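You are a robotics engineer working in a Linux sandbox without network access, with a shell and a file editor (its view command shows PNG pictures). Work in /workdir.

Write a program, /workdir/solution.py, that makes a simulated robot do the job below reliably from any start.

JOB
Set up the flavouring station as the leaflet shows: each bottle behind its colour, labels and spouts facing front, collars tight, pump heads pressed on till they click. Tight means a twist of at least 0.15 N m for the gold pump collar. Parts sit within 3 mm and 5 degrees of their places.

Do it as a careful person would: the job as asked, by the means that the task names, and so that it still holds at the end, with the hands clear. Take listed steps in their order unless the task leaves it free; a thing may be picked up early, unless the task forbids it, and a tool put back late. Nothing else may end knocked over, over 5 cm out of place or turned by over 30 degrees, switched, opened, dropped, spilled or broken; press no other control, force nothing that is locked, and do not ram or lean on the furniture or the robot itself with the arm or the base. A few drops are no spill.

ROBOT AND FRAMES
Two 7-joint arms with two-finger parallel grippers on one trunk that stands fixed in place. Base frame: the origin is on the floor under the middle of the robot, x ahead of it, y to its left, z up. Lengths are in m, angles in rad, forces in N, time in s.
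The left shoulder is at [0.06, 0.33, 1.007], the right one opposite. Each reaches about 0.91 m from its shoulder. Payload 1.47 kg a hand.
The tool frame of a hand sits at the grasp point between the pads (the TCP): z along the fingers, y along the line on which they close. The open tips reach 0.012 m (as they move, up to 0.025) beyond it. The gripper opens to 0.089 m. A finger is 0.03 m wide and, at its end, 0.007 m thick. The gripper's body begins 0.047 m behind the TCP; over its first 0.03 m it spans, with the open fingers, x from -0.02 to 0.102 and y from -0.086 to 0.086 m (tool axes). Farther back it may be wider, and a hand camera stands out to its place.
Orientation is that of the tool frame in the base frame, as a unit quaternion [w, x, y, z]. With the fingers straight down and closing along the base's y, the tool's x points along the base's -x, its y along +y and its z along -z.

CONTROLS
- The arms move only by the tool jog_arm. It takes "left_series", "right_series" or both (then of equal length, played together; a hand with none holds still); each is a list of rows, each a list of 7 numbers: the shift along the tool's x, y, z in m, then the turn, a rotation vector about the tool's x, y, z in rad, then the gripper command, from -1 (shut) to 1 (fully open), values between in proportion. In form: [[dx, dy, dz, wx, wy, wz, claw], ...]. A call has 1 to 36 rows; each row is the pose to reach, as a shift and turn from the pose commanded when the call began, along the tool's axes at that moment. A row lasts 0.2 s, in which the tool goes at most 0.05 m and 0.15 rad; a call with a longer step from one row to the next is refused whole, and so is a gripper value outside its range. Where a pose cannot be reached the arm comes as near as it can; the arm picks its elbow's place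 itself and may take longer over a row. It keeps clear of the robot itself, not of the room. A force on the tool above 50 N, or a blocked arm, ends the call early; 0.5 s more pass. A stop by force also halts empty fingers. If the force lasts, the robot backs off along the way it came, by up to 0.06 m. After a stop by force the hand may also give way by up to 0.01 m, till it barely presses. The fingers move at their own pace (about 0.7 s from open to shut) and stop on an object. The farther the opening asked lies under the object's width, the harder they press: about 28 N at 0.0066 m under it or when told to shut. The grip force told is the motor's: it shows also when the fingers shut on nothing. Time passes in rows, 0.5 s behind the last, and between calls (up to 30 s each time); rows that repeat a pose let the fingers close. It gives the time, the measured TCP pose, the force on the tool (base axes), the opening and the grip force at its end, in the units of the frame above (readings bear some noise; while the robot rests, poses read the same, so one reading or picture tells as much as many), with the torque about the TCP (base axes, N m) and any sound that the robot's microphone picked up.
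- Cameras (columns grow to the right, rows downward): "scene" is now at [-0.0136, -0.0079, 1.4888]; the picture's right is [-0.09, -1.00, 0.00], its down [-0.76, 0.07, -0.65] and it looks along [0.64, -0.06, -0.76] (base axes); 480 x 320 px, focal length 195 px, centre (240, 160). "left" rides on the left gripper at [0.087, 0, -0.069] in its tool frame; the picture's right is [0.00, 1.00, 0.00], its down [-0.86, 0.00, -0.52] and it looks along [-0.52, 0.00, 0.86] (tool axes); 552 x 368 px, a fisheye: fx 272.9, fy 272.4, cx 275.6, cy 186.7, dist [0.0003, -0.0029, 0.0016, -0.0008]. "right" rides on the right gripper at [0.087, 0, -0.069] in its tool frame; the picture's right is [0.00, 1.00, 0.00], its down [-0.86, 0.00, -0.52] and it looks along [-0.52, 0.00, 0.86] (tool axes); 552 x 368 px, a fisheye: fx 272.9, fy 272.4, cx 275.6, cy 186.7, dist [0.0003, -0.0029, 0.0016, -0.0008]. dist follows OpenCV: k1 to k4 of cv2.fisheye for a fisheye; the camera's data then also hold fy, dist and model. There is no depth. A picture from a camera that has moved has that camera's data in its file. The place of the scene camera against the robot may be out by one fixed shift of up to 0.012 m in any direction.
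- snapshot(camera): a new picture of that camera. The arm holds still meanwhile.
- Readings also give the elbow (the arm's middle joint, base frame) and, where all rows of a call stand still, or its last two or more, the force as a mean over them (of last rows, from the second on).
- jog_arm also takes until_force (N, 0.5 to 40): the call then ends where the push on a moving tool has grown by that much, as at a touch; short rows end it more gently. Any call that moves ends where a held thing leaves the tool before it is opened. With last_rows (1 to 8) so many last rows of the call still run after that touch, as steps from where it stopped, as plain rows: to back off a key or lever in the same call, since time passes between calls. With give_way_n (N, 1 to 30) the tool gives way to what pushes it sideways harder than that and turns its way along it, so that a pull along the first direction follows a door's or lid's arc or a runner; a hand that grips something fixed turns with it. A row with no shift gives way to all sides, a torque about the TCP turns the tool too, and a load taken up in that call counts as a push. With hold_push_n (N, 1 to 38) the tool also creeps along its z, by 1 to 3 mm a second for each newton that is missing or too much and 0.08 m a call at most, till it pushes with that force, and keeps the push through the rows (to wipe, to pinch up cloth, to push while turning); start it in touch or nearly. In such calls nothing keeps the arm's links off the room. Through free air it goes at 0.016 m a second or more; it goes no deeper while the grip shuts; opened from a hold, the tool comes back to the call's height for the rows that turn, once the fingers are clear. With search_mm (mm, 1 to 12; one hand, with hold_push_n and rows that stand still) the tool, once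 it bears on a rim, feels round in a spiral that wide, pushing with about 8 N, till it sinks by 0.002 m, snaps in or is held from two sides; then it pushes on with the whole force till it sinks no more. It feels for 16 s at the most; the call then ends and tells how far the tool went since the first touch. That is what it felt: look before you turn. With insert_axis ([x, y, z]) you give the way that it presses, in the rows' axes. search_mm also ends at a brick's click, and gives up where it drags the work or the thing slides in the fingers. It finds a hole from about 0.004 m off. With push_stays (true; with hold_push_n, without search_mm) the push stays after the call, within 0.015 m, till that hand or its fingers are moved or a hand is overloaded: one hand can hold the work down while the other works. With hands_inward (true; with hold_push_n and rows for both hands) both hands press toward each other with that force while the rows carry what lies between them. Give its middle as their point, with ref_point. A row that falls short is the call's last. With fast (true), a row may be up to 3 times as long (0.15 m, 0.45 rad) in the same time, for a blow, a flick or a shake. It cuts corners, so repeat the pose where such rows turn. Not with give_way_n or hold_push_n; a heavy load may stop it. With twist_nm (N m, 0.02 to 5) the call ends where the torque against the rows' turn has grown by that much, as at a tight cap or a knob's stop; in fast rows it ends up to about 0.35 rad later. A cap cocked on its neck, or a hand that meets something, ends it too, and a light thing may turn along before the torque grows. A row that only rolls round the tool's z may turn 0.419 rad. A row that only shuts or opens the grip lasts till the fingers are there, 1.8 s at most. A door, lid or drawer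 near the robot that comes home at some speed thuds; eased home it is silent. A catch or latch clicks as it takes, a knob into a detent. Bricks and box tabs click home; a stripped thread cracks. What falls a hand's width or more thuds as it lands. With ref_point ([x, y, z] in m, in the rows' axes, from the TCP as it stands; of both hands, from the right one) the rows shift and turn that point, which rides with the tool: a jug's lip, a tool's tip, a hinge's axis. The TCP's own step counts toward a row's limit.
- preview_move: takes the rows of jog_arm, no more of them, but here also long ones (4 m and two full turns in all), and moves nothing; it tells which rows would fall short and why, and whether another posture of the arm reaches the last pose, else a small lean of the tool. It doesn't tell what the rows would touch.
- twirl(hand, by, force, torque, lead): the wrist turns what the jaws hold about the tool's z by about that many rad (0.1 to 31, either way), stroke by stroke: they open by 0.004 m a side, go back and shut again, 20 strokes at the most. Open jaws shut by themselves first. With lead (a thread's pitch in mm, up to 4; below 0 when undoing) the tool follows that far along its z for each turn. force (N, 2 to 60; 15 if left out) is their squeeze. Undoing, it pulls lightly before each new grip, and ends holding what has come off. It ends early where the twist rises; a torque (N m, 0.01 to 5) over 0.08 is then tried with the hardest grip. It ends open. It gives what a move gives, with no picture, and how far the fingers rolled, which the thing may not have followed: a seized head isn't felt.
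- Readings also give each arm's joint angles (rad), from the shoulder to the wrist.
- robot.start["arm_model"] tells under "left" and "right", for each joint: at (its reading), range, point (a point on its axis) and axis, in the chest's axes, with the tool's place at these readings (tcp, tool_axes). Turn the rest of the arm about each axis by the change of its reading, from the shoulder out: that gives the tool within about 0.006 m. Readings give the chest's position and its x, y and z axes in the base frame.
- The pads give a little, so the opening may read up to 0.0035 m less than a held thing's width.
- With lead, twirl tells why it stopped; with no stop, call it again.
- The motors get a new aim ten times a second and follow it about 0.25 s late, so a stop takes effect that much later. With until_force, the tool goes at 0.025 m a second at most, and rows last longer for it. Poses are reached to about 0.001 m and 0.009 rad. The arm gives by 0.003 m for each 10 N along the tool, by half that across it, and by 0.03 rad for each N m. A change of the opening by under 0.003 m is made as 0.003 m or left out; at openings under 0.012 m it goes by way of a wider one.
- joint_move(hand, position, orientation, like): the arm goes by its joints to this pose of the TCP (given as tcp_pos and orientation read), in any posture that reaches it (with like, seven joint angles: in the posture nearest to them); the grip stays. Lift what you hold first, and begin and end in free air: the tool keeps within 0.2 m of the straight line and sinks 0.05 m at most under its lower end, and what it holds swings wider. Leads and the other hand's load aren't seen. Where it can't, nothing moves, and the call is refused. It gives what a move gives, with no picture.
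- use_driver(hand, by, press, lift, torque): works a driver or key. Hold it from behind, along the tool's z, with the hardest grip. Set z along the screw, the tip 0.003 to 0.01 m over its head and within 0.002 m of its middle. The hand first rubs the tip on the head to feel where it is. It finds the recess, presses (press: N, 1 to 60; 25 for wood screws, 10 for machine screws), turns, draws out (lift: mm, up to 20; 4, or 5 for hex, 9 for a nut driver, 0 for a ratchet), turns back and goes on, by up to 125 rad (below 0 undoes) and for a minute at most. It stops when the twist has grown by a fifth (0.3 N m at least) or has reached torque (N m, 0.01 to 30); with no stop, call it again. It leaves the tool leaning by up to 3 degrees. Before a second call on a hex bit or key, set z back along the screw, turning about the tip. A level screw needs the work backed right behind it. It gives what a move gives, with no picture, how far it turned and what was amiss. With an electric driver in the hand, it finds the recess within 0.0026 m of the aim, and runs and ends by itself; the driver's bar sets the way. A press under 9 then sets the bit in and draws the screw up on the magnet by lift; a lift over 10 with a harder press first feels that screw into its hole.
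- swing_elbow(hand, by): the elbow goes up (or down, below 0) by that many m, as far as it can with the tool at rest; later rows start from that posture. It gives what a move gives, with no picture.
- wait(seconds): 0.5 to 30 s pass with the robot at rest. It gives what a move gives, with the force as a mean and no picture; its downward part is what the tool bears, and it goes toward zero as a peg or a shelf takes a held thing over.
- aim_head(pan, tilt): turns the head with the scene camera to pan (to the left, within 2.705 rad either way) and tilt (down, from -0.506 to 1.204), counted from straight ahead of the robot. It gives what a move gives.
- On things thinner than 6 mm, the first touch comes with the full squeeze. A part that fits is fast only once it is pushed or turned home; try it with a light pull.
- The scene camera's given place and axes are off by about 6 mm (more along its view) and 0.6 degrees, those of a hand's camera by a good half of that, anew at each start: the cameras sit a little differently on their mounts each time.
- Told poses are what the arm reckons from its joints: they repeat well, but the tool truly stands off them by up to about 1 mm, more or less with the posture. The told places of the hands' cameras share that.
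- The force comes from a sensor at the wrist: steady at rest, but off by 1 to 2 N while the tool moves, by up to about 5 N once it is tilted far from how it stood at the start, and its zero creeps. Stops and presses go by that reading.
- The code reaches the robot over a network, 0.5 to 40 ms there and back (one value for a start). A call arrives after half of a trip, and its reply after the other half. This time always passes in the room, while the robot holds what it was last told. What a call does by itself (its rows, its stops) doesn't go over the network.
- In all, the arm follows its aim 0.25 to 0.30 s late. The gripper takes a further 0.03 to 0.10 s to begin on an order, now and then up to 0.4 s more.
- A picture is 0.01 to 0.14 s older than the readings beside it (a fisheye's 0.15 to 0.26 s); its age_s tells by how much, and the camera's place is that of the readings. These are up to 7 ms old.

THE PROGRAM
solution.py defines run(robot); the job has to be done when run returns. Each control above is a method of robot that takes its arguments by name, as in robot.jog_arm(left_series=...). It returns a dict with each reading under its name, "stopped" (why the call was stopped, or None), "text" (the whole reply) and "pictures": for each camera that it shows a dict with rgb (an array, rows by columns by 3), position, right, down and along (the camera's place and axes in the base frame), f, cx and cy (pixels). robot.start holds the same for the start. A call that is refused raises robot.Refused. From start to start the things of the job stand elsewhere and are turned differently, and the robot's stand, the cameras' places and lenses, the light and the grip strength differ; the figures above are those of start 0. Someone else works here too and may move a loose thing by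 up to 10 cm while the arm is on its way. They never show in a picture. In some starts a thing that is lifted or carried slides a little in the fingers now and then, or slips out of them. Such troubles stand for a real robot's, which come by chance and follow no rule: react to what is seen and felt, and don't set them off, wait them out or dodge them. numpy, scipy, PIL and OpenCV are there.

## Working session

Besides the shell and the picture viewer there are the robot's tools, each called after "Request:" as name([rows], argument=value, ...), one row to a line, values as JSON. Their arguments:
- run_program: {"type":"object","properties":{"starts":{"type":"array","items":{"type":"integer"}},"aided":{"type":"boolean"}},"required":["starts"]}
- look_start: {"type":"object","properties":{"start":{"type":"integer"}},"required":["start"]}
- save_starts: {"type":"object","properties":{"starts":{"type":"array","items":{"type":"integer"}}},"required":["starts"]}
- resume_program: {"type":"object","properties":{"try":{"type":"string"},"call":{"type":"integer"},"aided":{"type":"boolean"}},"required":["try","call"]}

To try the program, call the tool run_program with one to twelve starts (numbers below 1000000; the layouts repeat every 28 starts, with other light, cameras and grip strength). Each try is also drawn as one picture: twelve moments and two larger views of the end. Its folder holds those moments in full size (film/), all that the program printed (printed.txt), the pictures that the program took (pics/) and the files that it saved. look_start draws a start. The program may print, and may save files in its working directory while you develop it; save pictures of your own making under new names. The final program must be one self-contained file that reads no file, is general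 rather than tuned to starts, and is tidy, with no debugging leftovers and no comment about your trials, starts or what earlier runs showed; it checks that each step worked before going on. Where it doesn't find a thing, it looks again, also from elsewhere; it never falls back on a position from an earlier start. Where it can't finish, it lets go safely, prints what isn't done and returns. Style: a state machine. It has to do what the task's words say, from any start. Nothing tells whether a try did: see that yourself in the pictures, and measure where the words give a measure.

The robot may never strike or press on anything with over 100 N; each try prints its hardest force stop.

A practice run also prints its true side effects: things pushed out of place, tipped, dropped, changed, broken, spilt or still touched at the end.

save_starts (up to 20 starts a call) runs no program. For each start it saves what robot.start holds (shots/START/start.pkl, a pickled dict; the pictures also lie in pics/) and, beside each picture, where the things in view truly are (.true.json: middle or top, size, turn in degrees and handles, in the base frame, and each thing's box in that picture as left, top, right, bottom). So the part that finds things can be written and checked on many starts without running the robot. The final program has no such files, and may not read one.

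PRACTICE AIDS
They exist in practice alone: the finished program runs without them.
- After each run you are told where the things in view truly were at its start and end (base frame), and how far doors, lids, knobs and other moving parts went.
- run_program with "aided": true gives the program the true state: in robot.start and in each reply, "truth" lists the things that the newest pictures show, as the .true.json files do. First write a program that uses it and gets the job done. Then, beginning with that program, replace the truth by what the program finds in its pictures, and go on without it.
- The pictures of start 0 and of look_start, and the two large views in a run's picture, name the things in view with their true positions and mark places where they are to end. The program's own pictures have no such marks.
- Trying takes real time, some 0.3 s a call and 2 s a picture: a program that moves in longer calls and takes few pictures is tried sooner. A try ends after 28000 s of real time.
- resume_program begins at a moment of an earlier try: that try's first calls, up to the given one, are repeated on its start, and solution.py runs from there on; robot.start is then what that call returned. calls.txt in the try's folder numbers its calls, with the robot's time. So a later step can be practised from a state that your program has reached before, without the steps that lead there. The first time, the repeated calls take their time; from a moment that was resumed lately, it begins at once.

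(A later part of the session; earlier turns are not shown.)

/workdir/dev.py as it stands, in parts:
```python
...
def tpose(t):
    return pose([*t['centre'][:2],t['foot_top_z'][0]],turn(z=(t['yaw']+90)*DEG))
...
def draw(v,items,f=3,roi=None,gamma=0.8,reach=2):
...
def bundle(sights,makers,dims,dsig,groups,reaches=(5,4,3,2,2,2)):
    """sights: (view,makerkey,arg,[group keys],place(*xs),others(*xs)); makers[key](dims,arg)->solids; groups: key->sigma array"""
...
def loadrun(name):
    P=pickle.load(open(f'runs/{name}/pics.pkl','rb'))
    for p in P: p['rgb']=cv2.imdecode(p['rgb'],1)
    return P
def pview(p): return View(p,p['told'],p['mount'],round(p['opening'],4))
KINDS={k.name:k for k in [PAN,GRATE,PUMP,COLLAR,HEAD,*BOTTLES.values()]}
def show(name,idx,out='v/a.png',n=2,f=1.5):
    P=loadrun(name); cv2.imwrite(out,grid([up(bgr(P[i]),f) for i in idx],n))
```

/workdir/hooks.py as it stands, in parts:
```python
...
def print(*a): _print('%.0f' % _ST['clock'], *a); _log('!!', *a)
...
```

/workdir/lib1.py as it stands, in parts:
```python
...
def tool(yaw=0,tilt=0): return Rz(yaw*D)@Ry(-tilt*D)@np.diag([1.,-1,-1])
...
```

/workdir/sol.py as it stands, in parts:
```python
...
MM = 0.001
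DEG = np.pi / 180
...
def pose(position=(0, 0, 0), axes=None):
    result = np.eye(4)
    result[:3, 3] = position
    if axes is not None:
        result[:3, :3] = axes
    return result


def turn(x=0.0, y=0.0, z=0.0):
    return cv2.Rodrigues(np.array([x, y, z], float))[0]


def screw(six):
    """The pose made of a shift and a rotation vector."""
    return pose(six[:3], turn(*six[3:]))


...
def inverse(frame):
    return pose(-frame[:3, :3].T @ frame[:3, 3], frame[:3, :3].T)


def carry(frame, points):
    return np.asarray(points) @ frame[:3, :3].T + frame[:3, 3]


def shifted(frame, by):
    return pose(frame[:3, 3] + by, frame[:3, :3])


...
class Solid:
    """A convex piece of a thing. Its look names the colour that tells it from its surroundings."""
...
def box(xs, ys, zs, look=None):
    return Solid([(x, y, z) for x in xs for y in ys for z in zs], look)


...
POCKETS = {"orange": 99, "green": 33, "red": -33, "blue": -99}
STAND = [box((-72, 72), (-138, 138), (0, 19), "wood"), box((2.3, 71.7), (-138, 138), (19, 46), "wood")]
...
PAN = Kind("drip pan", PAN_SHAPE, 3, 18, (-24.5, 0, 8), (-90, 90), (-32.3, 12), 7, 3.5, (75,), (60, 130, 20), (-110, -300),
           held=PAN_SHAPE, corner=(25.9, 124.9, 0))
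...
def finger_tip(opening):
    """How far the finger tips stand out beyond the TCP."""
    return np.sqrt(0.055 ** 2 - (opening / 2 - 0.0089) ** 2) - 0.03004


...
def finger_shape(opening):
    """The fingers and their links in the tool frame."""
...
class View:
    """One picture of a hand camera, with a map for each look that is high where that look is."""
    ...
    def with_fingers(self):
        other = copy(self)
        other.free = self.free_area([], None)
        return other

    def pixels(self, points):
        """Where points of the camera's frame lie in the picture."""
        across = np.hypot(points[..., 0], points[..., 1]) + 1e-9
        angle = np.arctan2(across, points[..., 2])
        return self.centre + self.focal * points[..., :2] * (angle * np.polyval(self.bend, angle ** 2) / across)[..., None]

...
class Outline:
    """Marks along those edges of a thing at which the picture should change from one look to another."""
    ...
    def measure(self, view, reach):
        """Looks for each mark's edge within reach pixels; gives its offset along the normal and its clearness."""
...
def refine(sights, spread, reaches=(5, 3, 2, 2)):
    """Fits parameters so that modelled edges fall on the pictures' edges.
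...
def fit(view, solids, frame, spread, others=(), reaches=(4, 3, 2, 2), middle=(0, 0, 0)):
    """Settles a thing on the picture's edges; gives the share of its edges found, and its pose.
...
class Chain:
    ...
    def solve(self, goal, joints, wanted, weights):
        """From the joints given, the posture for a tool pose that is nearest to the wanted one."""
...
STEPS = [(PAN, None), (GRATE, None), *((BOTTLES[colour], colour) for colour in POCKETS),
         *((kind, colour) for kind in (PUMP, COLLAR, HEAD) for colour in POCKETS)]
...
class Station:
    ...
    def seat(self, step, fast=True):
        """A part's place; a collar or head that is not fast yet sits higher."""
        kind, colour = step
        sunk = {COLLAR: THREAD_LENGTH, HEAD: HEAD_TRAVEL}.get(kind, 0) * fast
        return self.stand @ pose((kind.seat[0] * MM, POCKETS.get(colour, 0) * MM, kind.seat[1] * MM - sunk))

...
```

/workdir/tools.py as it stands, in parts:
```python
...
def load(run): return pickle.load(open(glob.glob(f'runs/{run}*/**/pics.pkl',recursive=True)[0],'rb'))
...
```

```bash
cd /workdir && cat > t16.py <<'E'
from dev import *
def hold(v,kind,in_hand,reaches=(6,4,3,2)):
    pinch=carry(in_hand,np.multiply(kind.pinch,MM))
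    def moved(x): return pose(pinch)@screw([x[0],x[4],x[1],0,x[2],0])@pose(-pinch)@in_hand@pose(axes=turn(z=x[3]))
    C=inverse(v.camera)@v.tool
    x,sh=refine([(v,kind.held or kind.solids,lambda x:C@moved(x),[])],[2*MM,2*MM,3*DEG,(3 if kind.yaws and kind is not PAN else .01)*DEG,.4*MM],reaches)
    return sh[0],moved(x),np.r_[x[0]*1e3,x[1]*1e3,x[4]*1e3,x[2:4]/DEG]
R={}
for s in (0,29,43,3,47):
    P=loadrun('015_start%d'%s)
    for i,p in enumerate(P[:-1]):
        if p['tag']=='' and p['in_hand'] is not None and P[i+1]['tag']=='bring':
            k=KINDS[p['part'][0]]
            a,H,x0=hold(pview(p),k,p['in_hand']); b,H2,x=hold(pview(P[i+1]),k,H)
            key=carry(H2,[0,0,0])-carry(H,[0,0,0]); key=p['in_hand'][:3,:3].T@key
            R.setdefault(k.name.split()[-1],[]).append((s,i,round(a,2),round(b,2),x0.round(1),x.round(1),(key*1e3).round(1)))
for k,v in R.items():
    print(k)
    for r in v[:9]: print('  ',*r)
E
python3 t16.py
```

```text
pan
   0 12 1.0 1.0 [ 0.3 -0.8 -0.2 -0.   0. ] [-0.1  0.2 -0.3 -0.2  0. ] [-0.3 -0.  -0.2]
   29 12 1.0 1.0 [ 0.4 -1.1 -0.1  0.  -0. ] [-0.   0.1 -0.1 -0.2 -0. ] [-0.1 -0.  -0.1]
   43 12 1.0 0.99 [ 0.2 -0.6 -0.2 -0.1  0. ] [-1.7  4.2 -0.4 -1.2  0. ] [-0.4 -0.3 -4.5]
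   3 12 1.0 1.0 [-2.1 -2.2  0.2  0.1 -0. ] [ 0.3  0.1 -0.1 -0.2  0. ] [-0.1  0.3  0.1]
   47 12 0.99 1.0 [ 0.5 -1.5 -0.4 -0.1  0. ] [-0.1  0.3  0.  -0.   0. ] [ 0.  -0.  -0.3]
grate
   0 18 0.68 0.67 [-0.2 -1.7  0.2  0.6  0.9] [-0.5 -0.3 -0.  -0.6 -0.6] [-0.7 -0.   0.2]
   29 18 0.79 0.71 [-0.2 -1.8  0.  -0.6  0.1] [-0. -0.  0.  0.  0.] [-0. -0.  0.]
   29 24 0.61 0.56 [-3.2  0.4 -0.3  2.2  1.1] [ 0.4 -1.4 -0.7  0.3  0. ] [0.2 0.7 1.5]
   29 29 0.44 0.52 [ 0.9 -0.6  0.5 -0.1 -0.8] [-1.2  1.9 -0.1 -2.8 -0.7] [-1.3 -0.4 -2.1]
   43 18 0.6 0.59 [ 0.3 -1.8  0.3  0.6  0.6] [ 0.3 -0.3  0.2  0.3 -0.1] [ 0.3 -0.2  0.3]
   3 18 0.69 0.73 [-0.6 -2.1  0.2 -0.   0.2] [ 0.8 -0.4  0.1  0.6 -2.2] [0.8 0.1 0.6]
   47 18 0.72 0.65 [-0.9 -1.7 -0.2 -1.2 -0. ] [ 0.1 -0.1  0.  -0.2  0.1] [ 0.  -0.   0.1]
bottle
   0 23 0.99 0.77 [-0.6  1.3 -0.1  1.2  0. ] [-2.1  1.6 -0.   3.6  0.4] [ 5.1 -1.3 -1.9]
   0 33 1.0 0.82 [-0.4  0.4  0.   0.7  0.9] [-0.1  0.1 -0.3  0.1  0.6] [ 0.2  0.3 -0.2]
   0 37 0.97 0.72 [ 0.   0.8 -0.2  0.4 -0.2] [-0.  -0.1 -0.  -0.3  1.4] [-0.5  0.2  0. ]
   0 41 1.0 0.74 [ 0.8 -0.8 -0.3  0.6  0.5] [ 0.3 -0.5 -0.1 -0.4  0.7] [-0.6  0.4  0.6]
   0 51 1.0 1.0 [ 0.1 -0.   0.1  0.6  0.1] [ 0.1 -0.1  0.2 -0.2 -0.7] [-0.4 -0.   0.1]
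   0 56 0.97 0.86 [0.3 0.6 0.3 0.3 0.7] [ 0.1 -0.1 -0.  -0.4  0.7] [-0.7 -0.3  0.1]
   29 34 1.0 0.96 [-0.3  0.7  0.1  1.  -0. ] [ 0.7 -0.7 -0.1 -0.7 -0.1] [-0.9  0.1  0.9]
   29 39 1.0 1.0 [-0.   1.3 -0.   0.4 -0. ] [ 0.2 -0.3 -0.1 -0.2  0.2] [-0.3  0.1  0.3]
   29 49 0.97 1.0 [ 0.2  1.1 -0.   0.6  0.3] [-0.3  0.8  0.2 -0.1 -0.1] [-0.3 -0.1 -0.9]
pump
   0 61 0.78 0.74 [ 0.2 -0.6  0.1 -0.   0. ] [ 0.1 -0.2  0.  -0.1  0. ] [-0.2 -0.1  0.2]
   0 66 0.79 0.76 [ 0.2 -0.5  0.4  0.  -0. ] [-0.1  0.   0.  -0.1 -0. ] [-0.2 -0.1 -0. ]
   0 72 0.78 0.75 [-0.3 -0.6 -0.1 -1.3  0. ] [-0.2  0.2  0.   0.   0. ] [-0.  -0.  -0.3]
   0 77 0.86 0.76 [-0.2 -0.3  0.6 -0.2  0. ] [ 0.3 -0.4  0.  -0.3 -0. ] [-0.5 -0.1  0.5]
   29 59 0.88 0.84 [ 0.2  0.  -0.   0.2 -0. ] [-0.1  0.1 -0.   0.1 -0. ] [ 0.1 -0.  -0.1]
   29 64 0.73 0.7 [-0.9  0.8  0.1  0.2  0. ] [ 0.3 -0.3 -0.   0.1  0. ] [0.3 0.2 0.4]
   29 69 0.73 0.76 [ 0.3 -1.1  0.4 -1.8  0. ] [ 0.1 -0.2  0.  -0.2  0. ] [-0.3 -0.2  0.2]
   29 74 0.83 0.79 [ 0.4 -1.   0.1 -0.2 -0. ] [ 0.1 -0.1 -0.  -0.1 -0. ] [-0.2 -0.1  0.1]
   43 53 0.6 0.73 [-2.1  1.4 -0.7  0.3  0. ] [-5.5  2.2 -0.1 -3.4  0. ] [-9.2 -5.2 -4.5]
collar
   0 83 0.73 0.69 [ 0.8 -0.8 -0.2 -2.7  0. ] [-0.6  0.8  0.2  0.2  0. ] [-0.4  0.1 -0.9]
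   0 91 0.72 0.73 [ 1.3 -2.3 -0.2 -3.3 -0. ] [-0.6  0.7  0.1  0.5 -0. ] [-0.2  0.  -0.9]
   0 99 0.82 0.74 [ 2.1 -2.4 -0.1 -2.8  0. ] [-0.3  0.5 -0.   0.3 -0. ] [ 0.   0.  -0.6]
   0 107 0.67 0.7 [ 1.6 -1.9  0.1 -2.  -0. ] [-1.   1.7  0.   0.2  0. ] [-0.3 -0.1 -1.9]
   29 80 0.83 0.84 [ 0.6 -1.1 -0.3 -1.8  0. ] [-0.  -0.   0.1 -0.3  0. ] [-0.1 -0.1  0. ]
   29 88 0.86 0.89 [ 1.1 -1.3 -0.3 -2.1 -0. ] [ 0.   0.   0.1 -0.2  0. ] [-0.  -0.1 -0. ]
   29 96 0.87 0.94 [ 0.9 -1.  -0.2 -1.7  0. ] [-0.1  0.1 -0.  -0.4 -0. ] [-0.2  0.1 -0.1]
   29 104 0.83 0.9 [ 0.9 -1.5 -0.2 -1.3 -0. ] [ 0.1 -0.2 -0.  -0.4 -0. ] [-0.   0.   0.3]
   43 77 0.76 0.74 [ 1.4 -1.8 -0.3 -2.6 -0. ] [-0.3  0.4 -0.  -0.5  0. ] [-0.2  0.1 -0.5]
head
   0 116 0.99 0.85 [ 0.  -0.9 -0.2 -1.   0.2] [-1.   1.3  0.   3.4 -0.2] [-0.4  0.1 -1.5]
   0 122 0.99 0.91 [-0.6  0.2 -0.2  1.2 -0.2] [-0.3  0.4 -0.   0.7  0.1] [-0.1  0.1 -0.5]
   0 128 0.95 0.89 [-0.1 -0.3  0.2  0.8 -0.6] [-0.2  0.2  0.  -0.3 -0. ] [-0.1 -0.  -0.2]
   0 134 0.96 0.89 [ 0.1 -0.1  0.2  0.3  0.2] [ 0.1 -0.1  0.  -0.3  0.1] [ 0.  -0.   0.1]
   29 113 1.0 0.77 [-0.4  0.3 -0.2  3.4 -0.1] [-0.8  1.1 -0.   4.1  0.1] [-0.2  0.  -1.2]
   29 119 1.0 0.76 [ 0.1 -0.9 -0.2  1.   0.2] [-1.5  2.3 -0.   8.8 -3.8] [-0.3  0.  -2.5]
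   29 125 1.0 0.88 [-0.  -0.4 -0.3  0.8 -0.1] [ 0.2 -0.3  0.  -0.7  0.4] [ 0.1 -0.1  0.4]
   29 131 1.0 1.0 [-0.1 -0.  -0.3  0.9  0.6] [-0.5  0.6 -0.1  1.5  0.7] [-0.1  0.1 -0.7]
   43 110 0.98 0.92 [ 0.5 -0.7 -0.2 -0.   0.1] [-0.  -0.1 -0.  -0.3  0.2] [-0.1  0.   0.1]
```

```bash
cd /workdir && grep -E "^  (lifted|hold|hold0|height|part) " runs/015_start43/log.txt | sed -E 's/ +/ /g' | cut -c1-70 | head -60 | paste - - - - | cut -c1-260; python3 -c "
from dev import *
show('015_start43',[12,13,53,54],n=2,f=1.2)"
```

```text
 part drip pan [-0.3 0.9 -0.3] dyaw -0.2 tilt 0.0/0 right tilt 20 yaw 	 lifted [-0.4 0.2 -0.4] dyaw -0.1 tilt 0.1/0	 hold0 [0.8 0.7 3.9] dyaw -0.9 tilt 0.0/2	 hold [ 0.7 -1.5 -0.5] dyaw -0.6 tilt 0.8/2
 height -0.7	 part grate [-1.1 -0.9 -0.1] dyaw -0.3 tilt 0.3/0 right tilt 15 yaw 10	 lifted [-0.8 -0.9 -0.3] dyaw -0.2 tilt 0.3/0	 hold0 [-0.5 -1.5 -0.8] dyaw -0.4 tilt 0.2/0
 hold [-0.2 -2. 1.6] dyaw 0.0 tilt 0.9/0	 height 0.2	 part orange bottle [-0.5 -0.7 -0.4] dyaw -0.6 tilt 0.0/0 left tilt 20	 lifted [-0.9 0.1 -0.6] dyaw -0.4 tilt 0.3/0
 hold [-0.3 0.5 -0.2] dyaw -0.3 tilt 0.1/0	 height -0.0	 part green bottle [-0.2 -0.4 0.1] dyaw -0.7 tilt 0.1/0 left tilt 25 y	 lifted [-0.7 0.7 0.6] dyaw -0.5 tilt 0.1/0
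 hold [-0.2 1.2 0.6] dyaw 0.0 tilt 0.1/0	 height 0.2	 part red bottle [-0.9 0. 0.1] dyaw -0.1 tilt 0.1/0 left tilt 30 yaw -	 lifted [0.4 0.6 0.4] dyaw -0.2 tilt 0.2/0
 hold [0.2 1.5 1.1] dyaw -0.0 tilt 0.1/1	 height 0.9	 part blue bottle [ 0.1 -1.5 0.1] dyaw -0.5 tilt 0.0/0 right tilt 25 y	 lifted [ 0.5 -1.6 0.7] dyaw -0.7 tilt 0.1/0
 hold [-0.1 -1.9 -0.4] dyaw -0.3 tilt 0.1/0	 height 0.2	 part pump [-0.4 -1. -0.6] dyaw 1.0 tilt 0.0/0 right tilt 30 yaw 5	 lifted [-0.4 -1.4 -0.4] dyaw -24.0 tilt 0.2/0
 hold [ 0.8 -1.4 -0.2] dyaw -24.0 tilt 0.3/0	 height 1.0	 part pump [-0.1 -0.9 0. ] dyaw 1.0 tilt 0.0/0 right tilt 20 yaw 0	 lifted [-0.6 -0.3 0. ] dyaw -23.9 tilt 0.2/0
 hold [ 0.4 -0.8 -0.1] dyaw -23.3 tilt 0.2/0	 hold [ 0.1 -0.6 0.1] dyaw -23.9 tilt 0.2/0	 height 0.1	 part pump [ 0.8 -1.5 -0.2] dyaw 1.0 tilt 0.0/2 right tilt 20 yaw -5
 lifted [ 1.3 -1.4 -0.6] dyaw -24.2 tilt 0.3/2	 hold [ 1.5 -1.4 -0.8] dyaw -23.4 tilt 0.2/2	 hold [ 1.9 -1.2 -0.7] dyaw -23.9 tilt 0.2/1	 height 0.1
 part pump [-1.1 -1.1 -0.2] dyaw 1.0 tilt 0.0/0 right tilt 20 yaw -10	 lifted [-0.8 -0.3 0.1] dyaw -23.8 tilt 0.3/0	 hold [-0.1 -0.9 -0.4] dyaw -20.0 tilt 0.2/0	 hold [-0.3 -0.5 -0.3] dyaw -19.1 tilt 0.2/0
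 height 0.3	 part collar [-0.2 1. 0.9] dyaw -2.0 tilt 0.0/0 left tilt 20 yaw 5	 lifted [-0.5 0.2 0.6] dyaw 23.1 tilt 0.1/0	 hold [-0.2 0.6 0.5] dyaw 23.8 tilt 0.3/0
 height 0.3	 part collar [-0.1 1. 1.2] dyaw 24.0 tilt 0.0/0 left tilt 20 yaw 25	 part collar [0.3 1. 0.7] dyaw -2.0 tilt 0.0/0 left tilt 25 yaw -5	 lifted [-0.5 0.7 0.4] dyaw 13.1 tilt 0.2/0
 hold [0.6 0.5 0.5] dyaw 5.8 tilt 0.2/0	 height 4.4	 part collar [ 0.1 -1.2 0.4] dyaw 6.0 tilt 0.0/0 right tilt 20 yaw 60	 part collar [-0.6 0.2 0.9] dyaw -2.0 tilt 0.0/0 left tilt 40 yaw -10
 lifted [-0.1 1.2 0.6] dyaw 8.2 tilt 0.2/0	 hold [-0.3 1.5 -0. ] dyaw 8.9 tilt 0.1/0	 height 0.1	 part collar [ 1.2 -0.1 1. ] dyaw 8.0 tilt 0.0/0 right tilt 20 yaw 65
```

View /workdir/v/a.png

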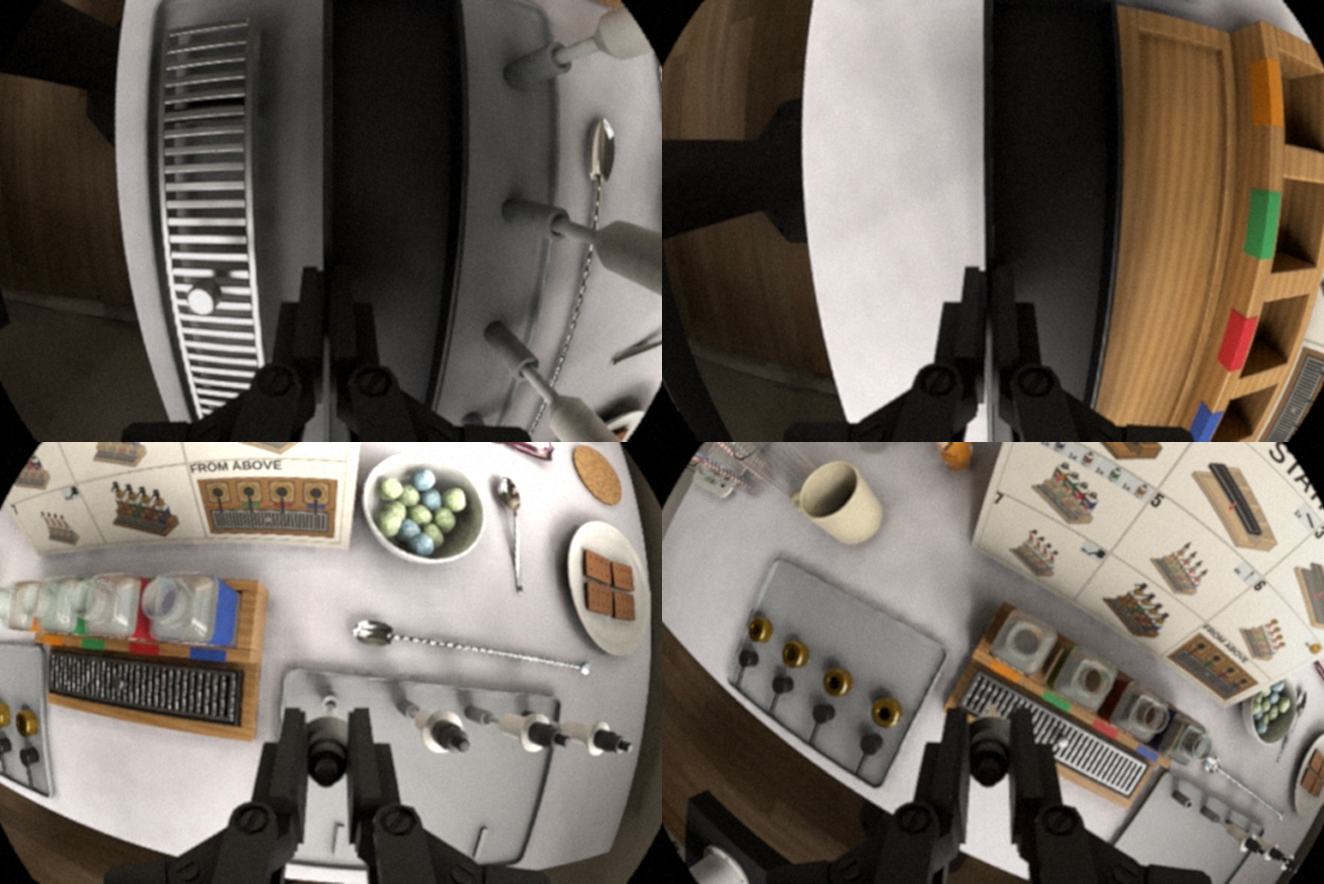

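```bash
cd /workdir && cat > t17.py <<'E'
from dev import *
P=loadrun('015_start7'); ims=[]
for cam,idx in (('left',(1,3)),):
    M=[p for p in P if p['cam']==cam][-1]
    for i in idx:
        p=P[i]; v=View(p,M['told'],M['mount'],round(p['opening'],4)); print(p['cam'],p['tag'],p['opening'])
        ims.append(draw(v.with_fingers(),[(finger_shape(v.opening),inverse(M['mount']),[])],3,roi=(60,215,490,345)))
        ims.append(draw(v,[(STAND,inverse(v.camera)@P[-1]['stand']@np.eye(4) if 0 else inverse(v.camera)@P[9]['stand'],[])],3,roi=(60,95,490,255)))
cv2.imwrite('v/a.png',np.vstack(ims))
st=pickle.load(open('shots/7/start.pkl','rb')); print(st['arm_model']['left']['range'])
E
python3 t17.py
sed -i 's/^            key=carry.*$/            C=inverse(pview(P[i+1]).camera)@pview(P[i+1]).tool; s0=refine([(pview(P[i+1]),k.held or k.solids,lambda x:C@H@screw(x),[])],[.2*MM]*3+[.1*DEG]*3,(2,))[1][0]; key=carry(H2,[0,0,0])-carry(H,[0,0,0]); key=p["in_hand"][:3,:3].T@key/; s/round(b,2),x0.round(1),/round(b,2),round(s0,2),/; s/for r in v\[:9\]:/for r in [r for r in v if r[3]-r[4]>0.05 or np.abs(r[-1]).max()>1.2]:/' t16.py; python3 t16.py
```

```text
left calibrate 0.0889
left calibrate 0.0889
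[[-3.05433, 3.05433], [-2.02458, 2.05949], [-3.05433, 3.05433], [-0.05236, 3.15905], [-3.05433, 3.05433], [-1.65806, 3.10669], [-3.05433, 3.05433]]
pan
   43 12 1.0 0.99 0.42 [-1.7  4.2 -0.4 -1.2  0. ] [-0.4 -0.3 -4.5]
grate
   0 18 0.68 0.67 0.61 [-0.5 -0.3 -0.  -0.6 -0.6] [-0.7 -0.   0.2]
   29 24 0.61 0.56 0.53 [ 0.4 -1.4 -0.7  0.3  0. ] [0.2 0.7 1.5]
   29 29 0.44 0.52 0.38 [-1.2  1.9 -0.1 -2.8 -0.7] [-1.3 -0.4 -2.1]
   3 18 0.69 0.73 0.52 [ 0.8 -0.4  0.1  0.6 -2.2] [0.8 0.1 0.6]
bottle
   0 23 0.99 0.77 0.74 [-2.1  1.6 -0.   3.6  0.4] [ 5.1 -1.3 -1.9]
   43 23 1.0 0.76 0.77 [-1.8  1.1  0.1  3.7 -0.4] [ 5.6 -1.1 -1.3]
   43 33 1.0 0.93 0.87 [-1.   0.9 -0.4  1.   0.4] [ 1.3  0.1 -1.2]
   3 23 1.0 0.96 0.68 [ 0.8 -0.6 -0.2 -0.4  3.4] [-0.2  0.2  0.8]
   3 27 1.0 0.91 0.87 [ 1.1 -1.7 -0.1 -0.5 -0.3] [-0.5  0.1  2. ]
   3 32 0.96 0.74 0.83 [-1.9  1.5  0.1  2.4  0.1] [ 3.4 -0.4 -2. ]
   3 37 1.0 1.0 0.94 [ 0.2 -0.1 -0.3 -0.4 -0. ] [-0.6  0.4  0.2]
   47 23 1.0 0.97 0.98 [ 0.3 -0.3  0.1 -0.8 -0.2] [-1.5  0.   0.4]
pump
   43 53 0.6 0.73 0.48 [-5.5  2.2 -0.1 -3.4  0. ] [-9.2 -5.2 -4.5]
collar
   0 107 0.67 0.7 0.67 [-1.   1.7  0.   0.2  0. ] [-0.3 -0.1 -1.9]
   43 101 0.63 0.7 0.59 [-1.   1.8  0.  -0.3  0. ] [-0.4 -0.1 -2. ]
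head
   0 116 0.99 0.85 0.86 [-1.   1.3  0.   3.4 -0.2] [-0.4  0.1 -1.5]
   29 119 1.0 0.76 0.82 [-1.5  2.3 -0.   8.8 -3.8] [-0.3  0.  -2.5]
   29 131 1.0 1.0 0.93 [-0.5  0.6 -0.1  1.5  0.7] [-0.1  0.1 -0.7]
   43 128 0.94 0.91 0.69 [ 0.4  0.1  0.  -0.4 -2.3] [0.4 0.1 0.1]
```

View /workdir/v/a.png

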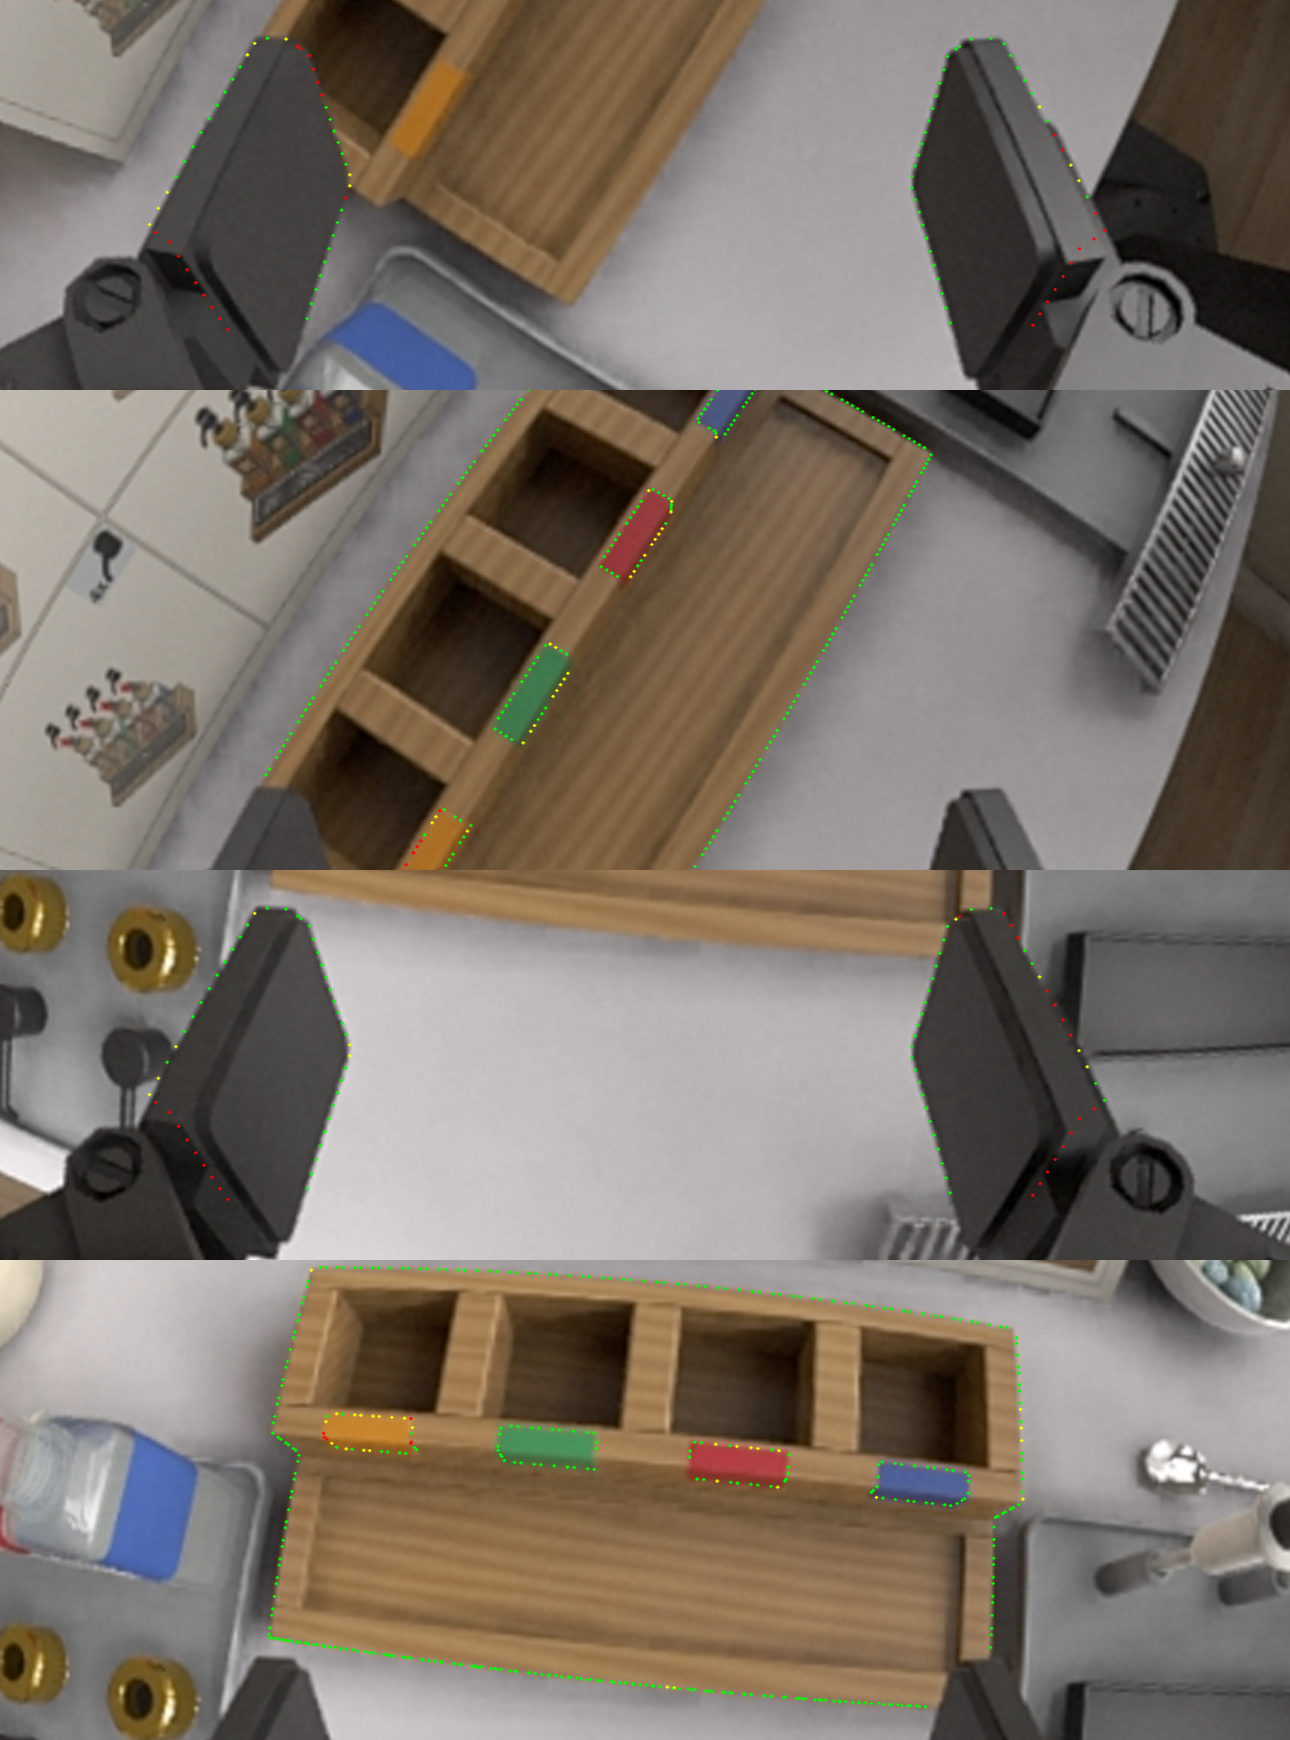

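```bash
cd /workdir && for s in 0 29 43; do echo == $s; awk '/^BRING|^VERIFY/{st=$1" "$2" "$3; sh=""} /^  #[0-9]+ pic/{pic=$3} /^  share/{sh=sh" "$2} /^  stand/{ if (st ~ /pump|collar|head/ && st ~ /BRING/) print st, "pic", pic, sh, $0}' runs/015_start$s/log.txt | sed -E "s/[(')]//g; s/ +/ /g; s/ tilt.*//" | cut -c7-90; done | paste - - | head -30
```

```text
== 0	pump, orange pic 62 0.91 stand [-0.6 -0.6 0.3] dyaw 0.3
pump, green pic 67 0.73 stand [1.7 4.1 0.3] dyaw 0.7	pump, green pic 68 0.87 stand [-0.1 -0.1 0.3] dyaw 0.1
pump, red pic 73 0.78 stand [ 0.4 -0.9 0.3] dyaw 0.1	pump, blue pic 78 0.80 stand [ 0.9 -1. 0.3] dyaw 0.1
collar, orange pic 84 0.86 stand [ 1.8 -2.9 0.3] dyaw -0.0	collar, green pic 92 0.93 stand [ 1.4 -2. 0.3] dyaw 0.0
collar, red pic 100 0.92 stand [2.3 0.9 0.3] dyaw 0.2	collar, blue pic 108 0.98 stand [-0.7 -3.2 0.3] dyaw -0.1
head, orange pic 117 0.84 stand [ 0. -1.3 0.3] dyaw -0.0	head, green pic 123 0.95 stand [ 1.5 -0.2 0.3] dyaw -0.0
head, red pic 129 0.95 stand [-0. -3.4 0.3] dyaw -0.1	head, blue pic 135 0.97 stand [ 1.9 -3. 0.3] dyaw -0.1
== 29	pump, orange pic 60 0.86 stand [-0.2 0.4 -0.2] dyaw -0.4
pump, green pic 65 0.88 stand [-1.9 1.9 -0.2] dyaw -0.1	pump, red pic 70 0.93 stand [-2.2 2.9 -0.2] dyaw -0.5
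pump, blue pic 75 0.89 stand [-1.7 3.3 -0.2] dyaw -0.2	collar, orange pic 81 0.92 stand [ 0.5 -2. -0.2] dyaw -0.6
collar, green pic 89 0.96 stand [-0.1 -1.6 -0.2] dyaw -0.5	collar, red pic 97 0.92 stand [ 0.9 -3.2 -0.2] dyaw -0.5
collar, blue pic 105 0.96 stand [ 0.4 -1.5 -0.2] dyaw -0.5	head, orange pic 114 0.87 stand [-0.5 -1.9 -0.2] dyaw -0.5
head, green pic 120 0.79 stand [ 0.5 -0.4 -0.2] dyaw -0.4	head, red pic 126 0.98 stand [-0.3 0.8 -0.2] dyaw -0.4
head, blue pic 132 0.97 stand [ 0.1 0.5 -0.2] dyaw -0.4	== 43
pump, orange pic 54 0.90 stand [-1.8 3.4 0.2] dyaw 0.1	pump, green pic 59 0.69 stand [2.2 3. 0.2] dyaw 0.1
pump, green pic 60 0.78 stand [1.3 0.6 0.2] dyaw -0.4	pump, red pic 65 0.73 stand [1.9 4.8 0.2] dyaw 0.2
pump, red pic 66 0.74 stand [1.4 0.2 0.2] dyaw -0.3	pump, blue pic 71 0.77 stand [0.1 5.3 0.2] dyaw -0.2
pump, blue pic 72 0.75 stand [1.6 0.9 0.2] dyaw -0.1	collar, orange pic 78 0.94 stand [ 0.3 -1.7 0.2] dyaw -0.5
collar, green pic 86 0.95 stand [ 1. -2.7 0.2] dyaw -0.3	collar, red pic 94 0.95 stand [2.9 0.3 0.2] dyaw -0.1
collar, blue pic 102 0.95 stand [ 0.6 -0.2 0.2] dyaw -0.2	head, orange pic 111 0.92 stand [-0.2 -0.5 0.2] dyaw -0.3
head, green pic 117 0.95 stand [0.8 0.4 0.2] dyaw -0.2	head, red pic 123 0.93 stand [1.6 0. 0.2] dyaw -0.1
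head, blue pic 129 0.93 stand [ 2. -3.7 0.2] dyaw -0.4	head, blue pic 130 0.88 stand [ 1.1 -0.4 0.2] dyaw -0.4
```

```bash
cd /workdir && cat > t18.py <<'E'
from dev import *
def gn(sights,sig,reaches=(3,2,2)):
    sig=np.array(sig); x=np.zeros(len(sig))
    for reach in reaches:
        rows=[]
        for v,so,place,oth,cols,fn in sights:
            f0=v.focal.copy(); v.focal=f0*(1+x[6]*sig[6]); 
            o=Outline(v,so,place(x*sig),oth); off,c=o.measure(v,reach)
            def m(x):
                v.focal=f0*(1+x[6]*sig[6]); P=fn(o.points,x*sig)
                return ((v.pixels(carry(place(x*sig),P))-o.pixels)*o.normals).sum(1)-off
            r=m(x); J=np.zeros((len(r),len(x)))
            for i in cols:
                y=x.copy(); y[i]+=.01; J[:,i]=(m(y)-r)/.01
            v.focal=f0; rows.append((J,r,c*min(1,40/max(len(c),1))/.09))
        J,r,w=(np.concatenate(a) for a in zip(*rows)); x0=x.copy()
        for sc in (reach,reach/2,reach/4,reach/4):
            ww=w/(1+((r+J@(x-x0))/sc)**2)**2; H=J.T@(ww[:,None]*J)+np.eye(len(x)); x=np.linalg.solve(H,J.T@(ww*(J@x0-r)))
    return x*sig,np.sqrt(np.diag(np.linalg.inv(H)))*sig
def sfn(P,x):
    P=P.copy(); P[:,1]*=1+x[11]/.138*(np.abs(P[:,1])>.13); hi=P[:,2]>.04; mid=(P[:,2]>.015)&~hi&(np.abs(P[:,2]-.019)<.001)
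    P[:,2]+=hi*x[12]+mid*x[13]; P[:,0]+=(P[:,0]>.07)*x[14]+(P[:,0]<-.07)*x[15]; return P
for s in (0,43,12,47,3):
    P=loadrun('015_start%d'%s); t=[t for p in P[:8] for t in p['truth'] if 'stand' in t['name']][0]; T=tpose(t); T[2,3]=.75
    for cam in('left','right'):
        Q=[p for p in P if p['cam']==cam and any('stand' in u['name'] and u['centre']==t['centre'] for u in p['truth'] or []) and p['tag'] in('calibrate','bring','verify','choose')]
        M=[p for p in P if p['cam']==cam][-1]; Q=Q[:6]+Q[6::max(1,len(Q)//18)]
        S_=[];n=16
        for p in Q:
            v=View(p,M['told'],M['mount'],round(p['opening'],4))
            oth=[(STEPS[d][0].solids,T@pose((STEPS[d][0].seat[0]*MM,POCKETS.get(STEPS[d][1],0)*MM,STEPS[d][0].seat[1]*MM))) for d in p['done']]+[(KINDS[n_].solids,f if p['in_hand'] is None or n_!=p['part'][0] else v.tool@p['in_hand']) for n_,f in p['loose']]
            sh,F=fit(v,STAND,T,(3,3,.01,.01,.01,1),oth)
            if sh>.7:
                S_.append((v,STAND,(lambda x,v=v,n=n:inverse(v.camera@screw(x[:6]))@shifted(T@screw([x[7],x[8],x[9],0,0,x[10]]),x[n:n+3])),[(a,inverse(v.camera)@f) for a,f in oth],[*range(16),n,n+1,n+2],sfn)); n+=3
            if p['tag']=='calibrate': S_.append((v.with_fingers(),finger_shape(v.opening),(lambda x,v=v:inverse(v.camera@screw(x[:6]))@v.tool),[],range(7),lambda P,x:P))
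        x,sd=gn(S_,[3*MM]*3+[.5*DEG]*3+[.01]+[1*MM,1*MM,1*MM,.4*DEG]+[1*MM]*5+[.3*MM]*(n-16))
        print(s,cam[0],len(S_),'shift',x[:3]*1e3,'turn',x[3:6]/DEG,'f%% %.2f±%.2f'%(x[6]*100,sd[6]*100),'stand',x[7:10]*1e3,'dims y,zhi,zmid,back,front',x[11:16]*1e3,flush=True)
E
python3 t18.py
```

```text
0 l 37 shift [-0.03 -0.98 -0.58] turn [-0.48  0.03 -0.09] f% 0.72±0.11 stand [-0.94  0.92  1.27] dims y,zhi,zmid,back,front [-0.64 -1.99 -1.65  0.22  0.89]
0 r 24 shift [0.1  0.06 0.4 ] turn [ 0.08 -0.11  0.08] f% -0.46±0.10 stand [-0.43 -0.05  3.68] dims y,zhi,zmid,back,front [-0.56 -0.88 -1.44  0.66  1.57]
43 l 37 shift [ 0.29 -0.3  -0.24] turn [-0.22 -0.11 -0.19] f% 0.25±0.09 stand [-0.14  1.03  2.76] dims y,zhi,zmid,back,front [-0.29 -1.98 -2.52  0.49  0.78]
43 r 25 shift [-0.42 -0.14  0.62] turn [-0.05  0.23 -0.01] f% -0.57±0.09 stand [ 0.07 -0.92  3.09] dims y,zhi,zmid,back,front [-0.37 -1.09 -2.08  0.63  1.63]
12 l 30 shift [-0.14 -0.24 -0.66] turn [-0.08 -0.01 -0.06] f% 0.54±0.09 stand [-0.4   0.08  2.97] dims y,zhi,zmid,back,front [-0.76 -3.18 -3.37 -0.22  0.45]
12 r 22 shift [-0.38 -0.09 -0.3 ] turn [ 0.02  0.11 -0.05] f% 0.17±0.10 stand [-0.14 -0.7   2.95] dims y,zhi,zmid,back,front [-1.48 -1.03 -0.83 -0.4   1.31]
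47 l 15 shift [ 0.02  0.09 -0.87] turn [0.02 0.06 0.03] f% 0.66±0.15 stand [ 0.   -0.03  1.84] dims y,zhi,zmid,back,front [-0.97 -1.48 -1.8  -0.28  0.49]
47 r 15 shift [ 0.08 -0.18  0.21] turn [-0.01 -0.06 -0.04] f% -0.05±0.11 stand [0.25 0.33 3.37] dims y,zhi,zmid,back,front [-1.02 -1.21 -1.34 -0.29  0.96]
3 l 15 shift [ 0.28 -0.06 -0.37] turn [-0.08 -0.03 -0.01] f% 0.21±0.16 stand [-0.48  0.38  1.73] dims y,zhi,zmid,back,front [-0.55 -0.94 -1.31 -0.03  0.3 ]
3 r 14 shift [-0.53  0.12  0.61] turn [-0.02  0.12 -0.05] f% -0.23±0.10 stand [-0.11 -1.25  1.64] dims y,zhi,zmid,back,front [-1.1  -0.62 -0.67 -0.32  1.06]
```

```bash
cd /workdir && cat > t19.py <<'E'
from dev import *
def cbox(x0,x1,L,z0,z1,c,look):
    return Solid([(x,y,z) for x in(x0,x1) for y in(-L,L) for z in(z0,z1-c)]+[(x,y,z1) for x in(x0+c,x1-c) for y in(-L+c,L-c)],look)
def stand(d,a=None):
    return [cbox(d['F'],d['B'],d['L'],d['zb'],d['zr'],d['c'],'wood'),cbox(d['xf'],d['B2'],d['L2'],d['zr']-3,d['zt'],d['c'],'wood')]+[box((d['t0'],d['t1']),(y-d['w'],y+d['w']),(d['tz'],d['tt']),c) for c,y in POCKETS.items()]
def fing(d,op):
    inner, tip = op / 2 / MM, finger_tip(op) / MM; so=[]
    for side in (-1, 1):
        def piece(half, outline, look=None): return Solid([(x+d['fx'], side * (inner + y), tip + z) for x in (-half, half) for y, z in outline], look)
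        so += [piece(d['h1'], [(d['in'], d['e1']), (1.8, d['e1']), (1.8, -38.8), (d['in'], -38.8)], "black"),
               piece(d['h2'], [(1.8, d['e2']), (d['o1'], d['e2']), (d['o2'], -40.8), (1.8, -40.8)], "black"),
               piece(19, [(3, -41), (16, -40), (19, -48), (33, -57), (35, -66), (3, -66)])]
    return so
dims=dict(F=-72,B=72,L=138,zb=1,zr=19,c=1,xf=2.3,B2=71.7,L2=138,zt=46,t0=2.1,t1=10.9,w=17,tz=31,tt=46.4,fx=0,h1=13.8,h2=14.5,e1=-3.2,e2=-2.1,o1=7.9,o2=9.4); dims['in']=-.2
dsig={k:1.5 for k in dims}; dsig['c']=.5
for k in 'fx h1 h2 e1 e2 o1 o2 in'.split(): dsig[k]=.5
SI=[];G={}
for s in (0,43,12,47,3,53,29):
    P=loadrun('015_start%d'%s); t=[t for p in P[:8] for t in p['truth'] if 'stand' in t['name']][0]; T=tpose(t); T[2,3]=.75
    if s==0: print(t)
    G['s',s]=[.3*MM,.3*MM,.3*MM,.3*DEG]
    for cam in('left','right'):
        Q=[p for p in P if p['cam']==cam and any('stand' in u['name'] and u['centre']==t['centre'] for u in p['truth'] or []) and p['tag'] in('calibrate','bring','verify','choose')]
        M=[p for p in P if p['cam']==cam][-1]; Q=Q[:6]+Q[6::max(1,len(Q)//12)]; G['m',s,cam]=[3*MM]*3+[.5*DEG]*3
        for i,p in enumerate(Q):
            v=View(p,M['told'],M['mount'],round(p['opening'],4)); v.maps=v.maps.astype(np.float16)
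            oth=[(STEPS[d][0].solids,T@pose((STEPS[d][0].seat[0]*MM,POCKETS.get(STEPS[d][1],0)*MM,STEPS[d][0].seat[1]*MM))) for d in p['done']]+[(KINDS[n_].solids,f if p['in_hand'] is None or n_!=p['part'][0] else v.tool@p['in_hand']) for n_,f in p['loose']]
            if fit(v,STAND,T,(3,3,.01,.01,.01,1),oth)[0]>.7:
                G['j',s,cam,i]=[.4*MM]*3
                SI.append((v,'stand',0,[('m',s,cam),('s',s),('j',s,cam,i)],lambda m,q,j,v=v,T=T:inverse(v.camera@screw(m))@shifted(T@screw([*q[:3],0,0,q[3]]),j),lambda m,q,j,v=v,oth=oth:[(a,inverse(v.camera@screw(m))@f) for a,f in oth]))
            if p['tag']=='calibrate': SI.append((v.with_fingers(),'fing',v.opening,[('m',s,cam)],lambda m,v=v:inverse(v.camera@screw(m))@v.tool,lambda m:[]))
d,x=bundle(SI,dict(stand=stand,fing=fing),dims,dsig,G,(3,2,2,2))
for k in x:
    if k[0]=='m': print(k,x[k][:3]*1e3,x[k][3:]/DEG)
    if k[0]=='s': print(k,x[k][:3]*1e3)
print('jitter',np.std([x[k] for k in x if k[0]=='j'],0)*1e3,np.mean([x[k] for k in x if k[0]=='j'],0)*1e3)
E
time python3 t19.py
```

```text
{'name': 'oak syrup stand', 'centre': [0.64, -0.095, 0.773], 'size': [0.276, 0.144, 0.046], 'yaw': -90.0, 'tilt': 0, 'foot_top_z': [0.75, 0.796]}
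{'F': '-70.98±0.07', 'B': '70.95±0.18', 'L': '138.19±0.04', 'zb': '7.95±0.16', 'zr': '19.78±0.11', 'c': '-0.77±0.07', 'xf': '3.33±0.09', 'B2': '72.07±0.09', 'L2': '137.47±0.05', 'zt': '48.21±0.11', 't0': '2.39±0.07', 't1': '11.39±0.07', 'w': '17.00±0.02', 'tz': '35.16±0.11', 'tt': '49.87±0.09', 'fx': '0.87±0.18', 'h1': '13.89±0.03', 'h2': '15.35±0.16', 'e1': '-4.02±0.15', 'e2': '-3.65±0.05', 'o1': '7.95±0.04', 'o2': '9.52±0.04', 'in': '0.29±0.08'}
{'stand': (np.float64(0.15), np.float64(0.96)), 'fing': (np.float64(0.17), np.float64(0.94))}
('s', 0) [ 0.19  0.17 -0.1 ]
('m', 0, 'left') [ 0.24 -1.39 -2.29] [-0.32 -0.05  0.01]
('m', 0, 'right') [ 0.1  -0.81 -2.61] [-0.02 -0.17 -0.02]
('s', 43) [ 0.3   0.5  -0.13]
('m', 43, 'left') [ 0.35 -1.04 -2.28] [-0.21 -0.1  -0.09]
('m', 43, 'right') [ 0.16 -1.06 -2.43] [-0.17 -0.07 -0.08]
('s', 12) [ 0.02 -0.05 -0.07]
('m', 12, 'left') [-0.   -0.8  -2.44] [ 0.02 -0.07 -0.08]
('m', 12, 'right') [-0.31 -1.02 -2.55] [-0.11  0.07 -0.04]
('s', 47) [ 0.04  0.36 -0.02]
('m', 47, 'left') [ 0.4 -0.7 -2.5] [-0.01 -0.15  0.01]
('m', 47, 'right') [ 0.32 -1.3  -2.15] [-0.23 -0.12  0.  ]
('s', 3) [-0.16  0.01 -0.19]
('m', 3, 'left') [ 0.37 -0.8  -2.49] [-0.04 -0.08  0.02]
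('m', 3, 'right') [-0.34 -0.37 -2.38] [ 0.07 -0.   -0.14]
('s', 53) [-0.25  0.14  0.  ]
('m', 53, 'left') [ 0.22 -0.98 -2.44] [-0.1  -0.11 -0.03]
('m', 53, 'right') [-0.18 -0.74 -2.32] [-0.09  0.   -0.01]
('s', 29) [-0.4   0.11 -0.19]
('m', 29, 'left') [ 0.41 -0.7  -2.25] [ 0.03 -0.1   0.  ]
('m', 29, 'right') [-0.04 -0.95 -2.62] [-0.04 -0.01 -0.02]
jitter [0.66 0.68 0.38] [-0.    0.01 -0.01]
real	0m57.736s
user	0m51.253s
sys	0m1.790s
```

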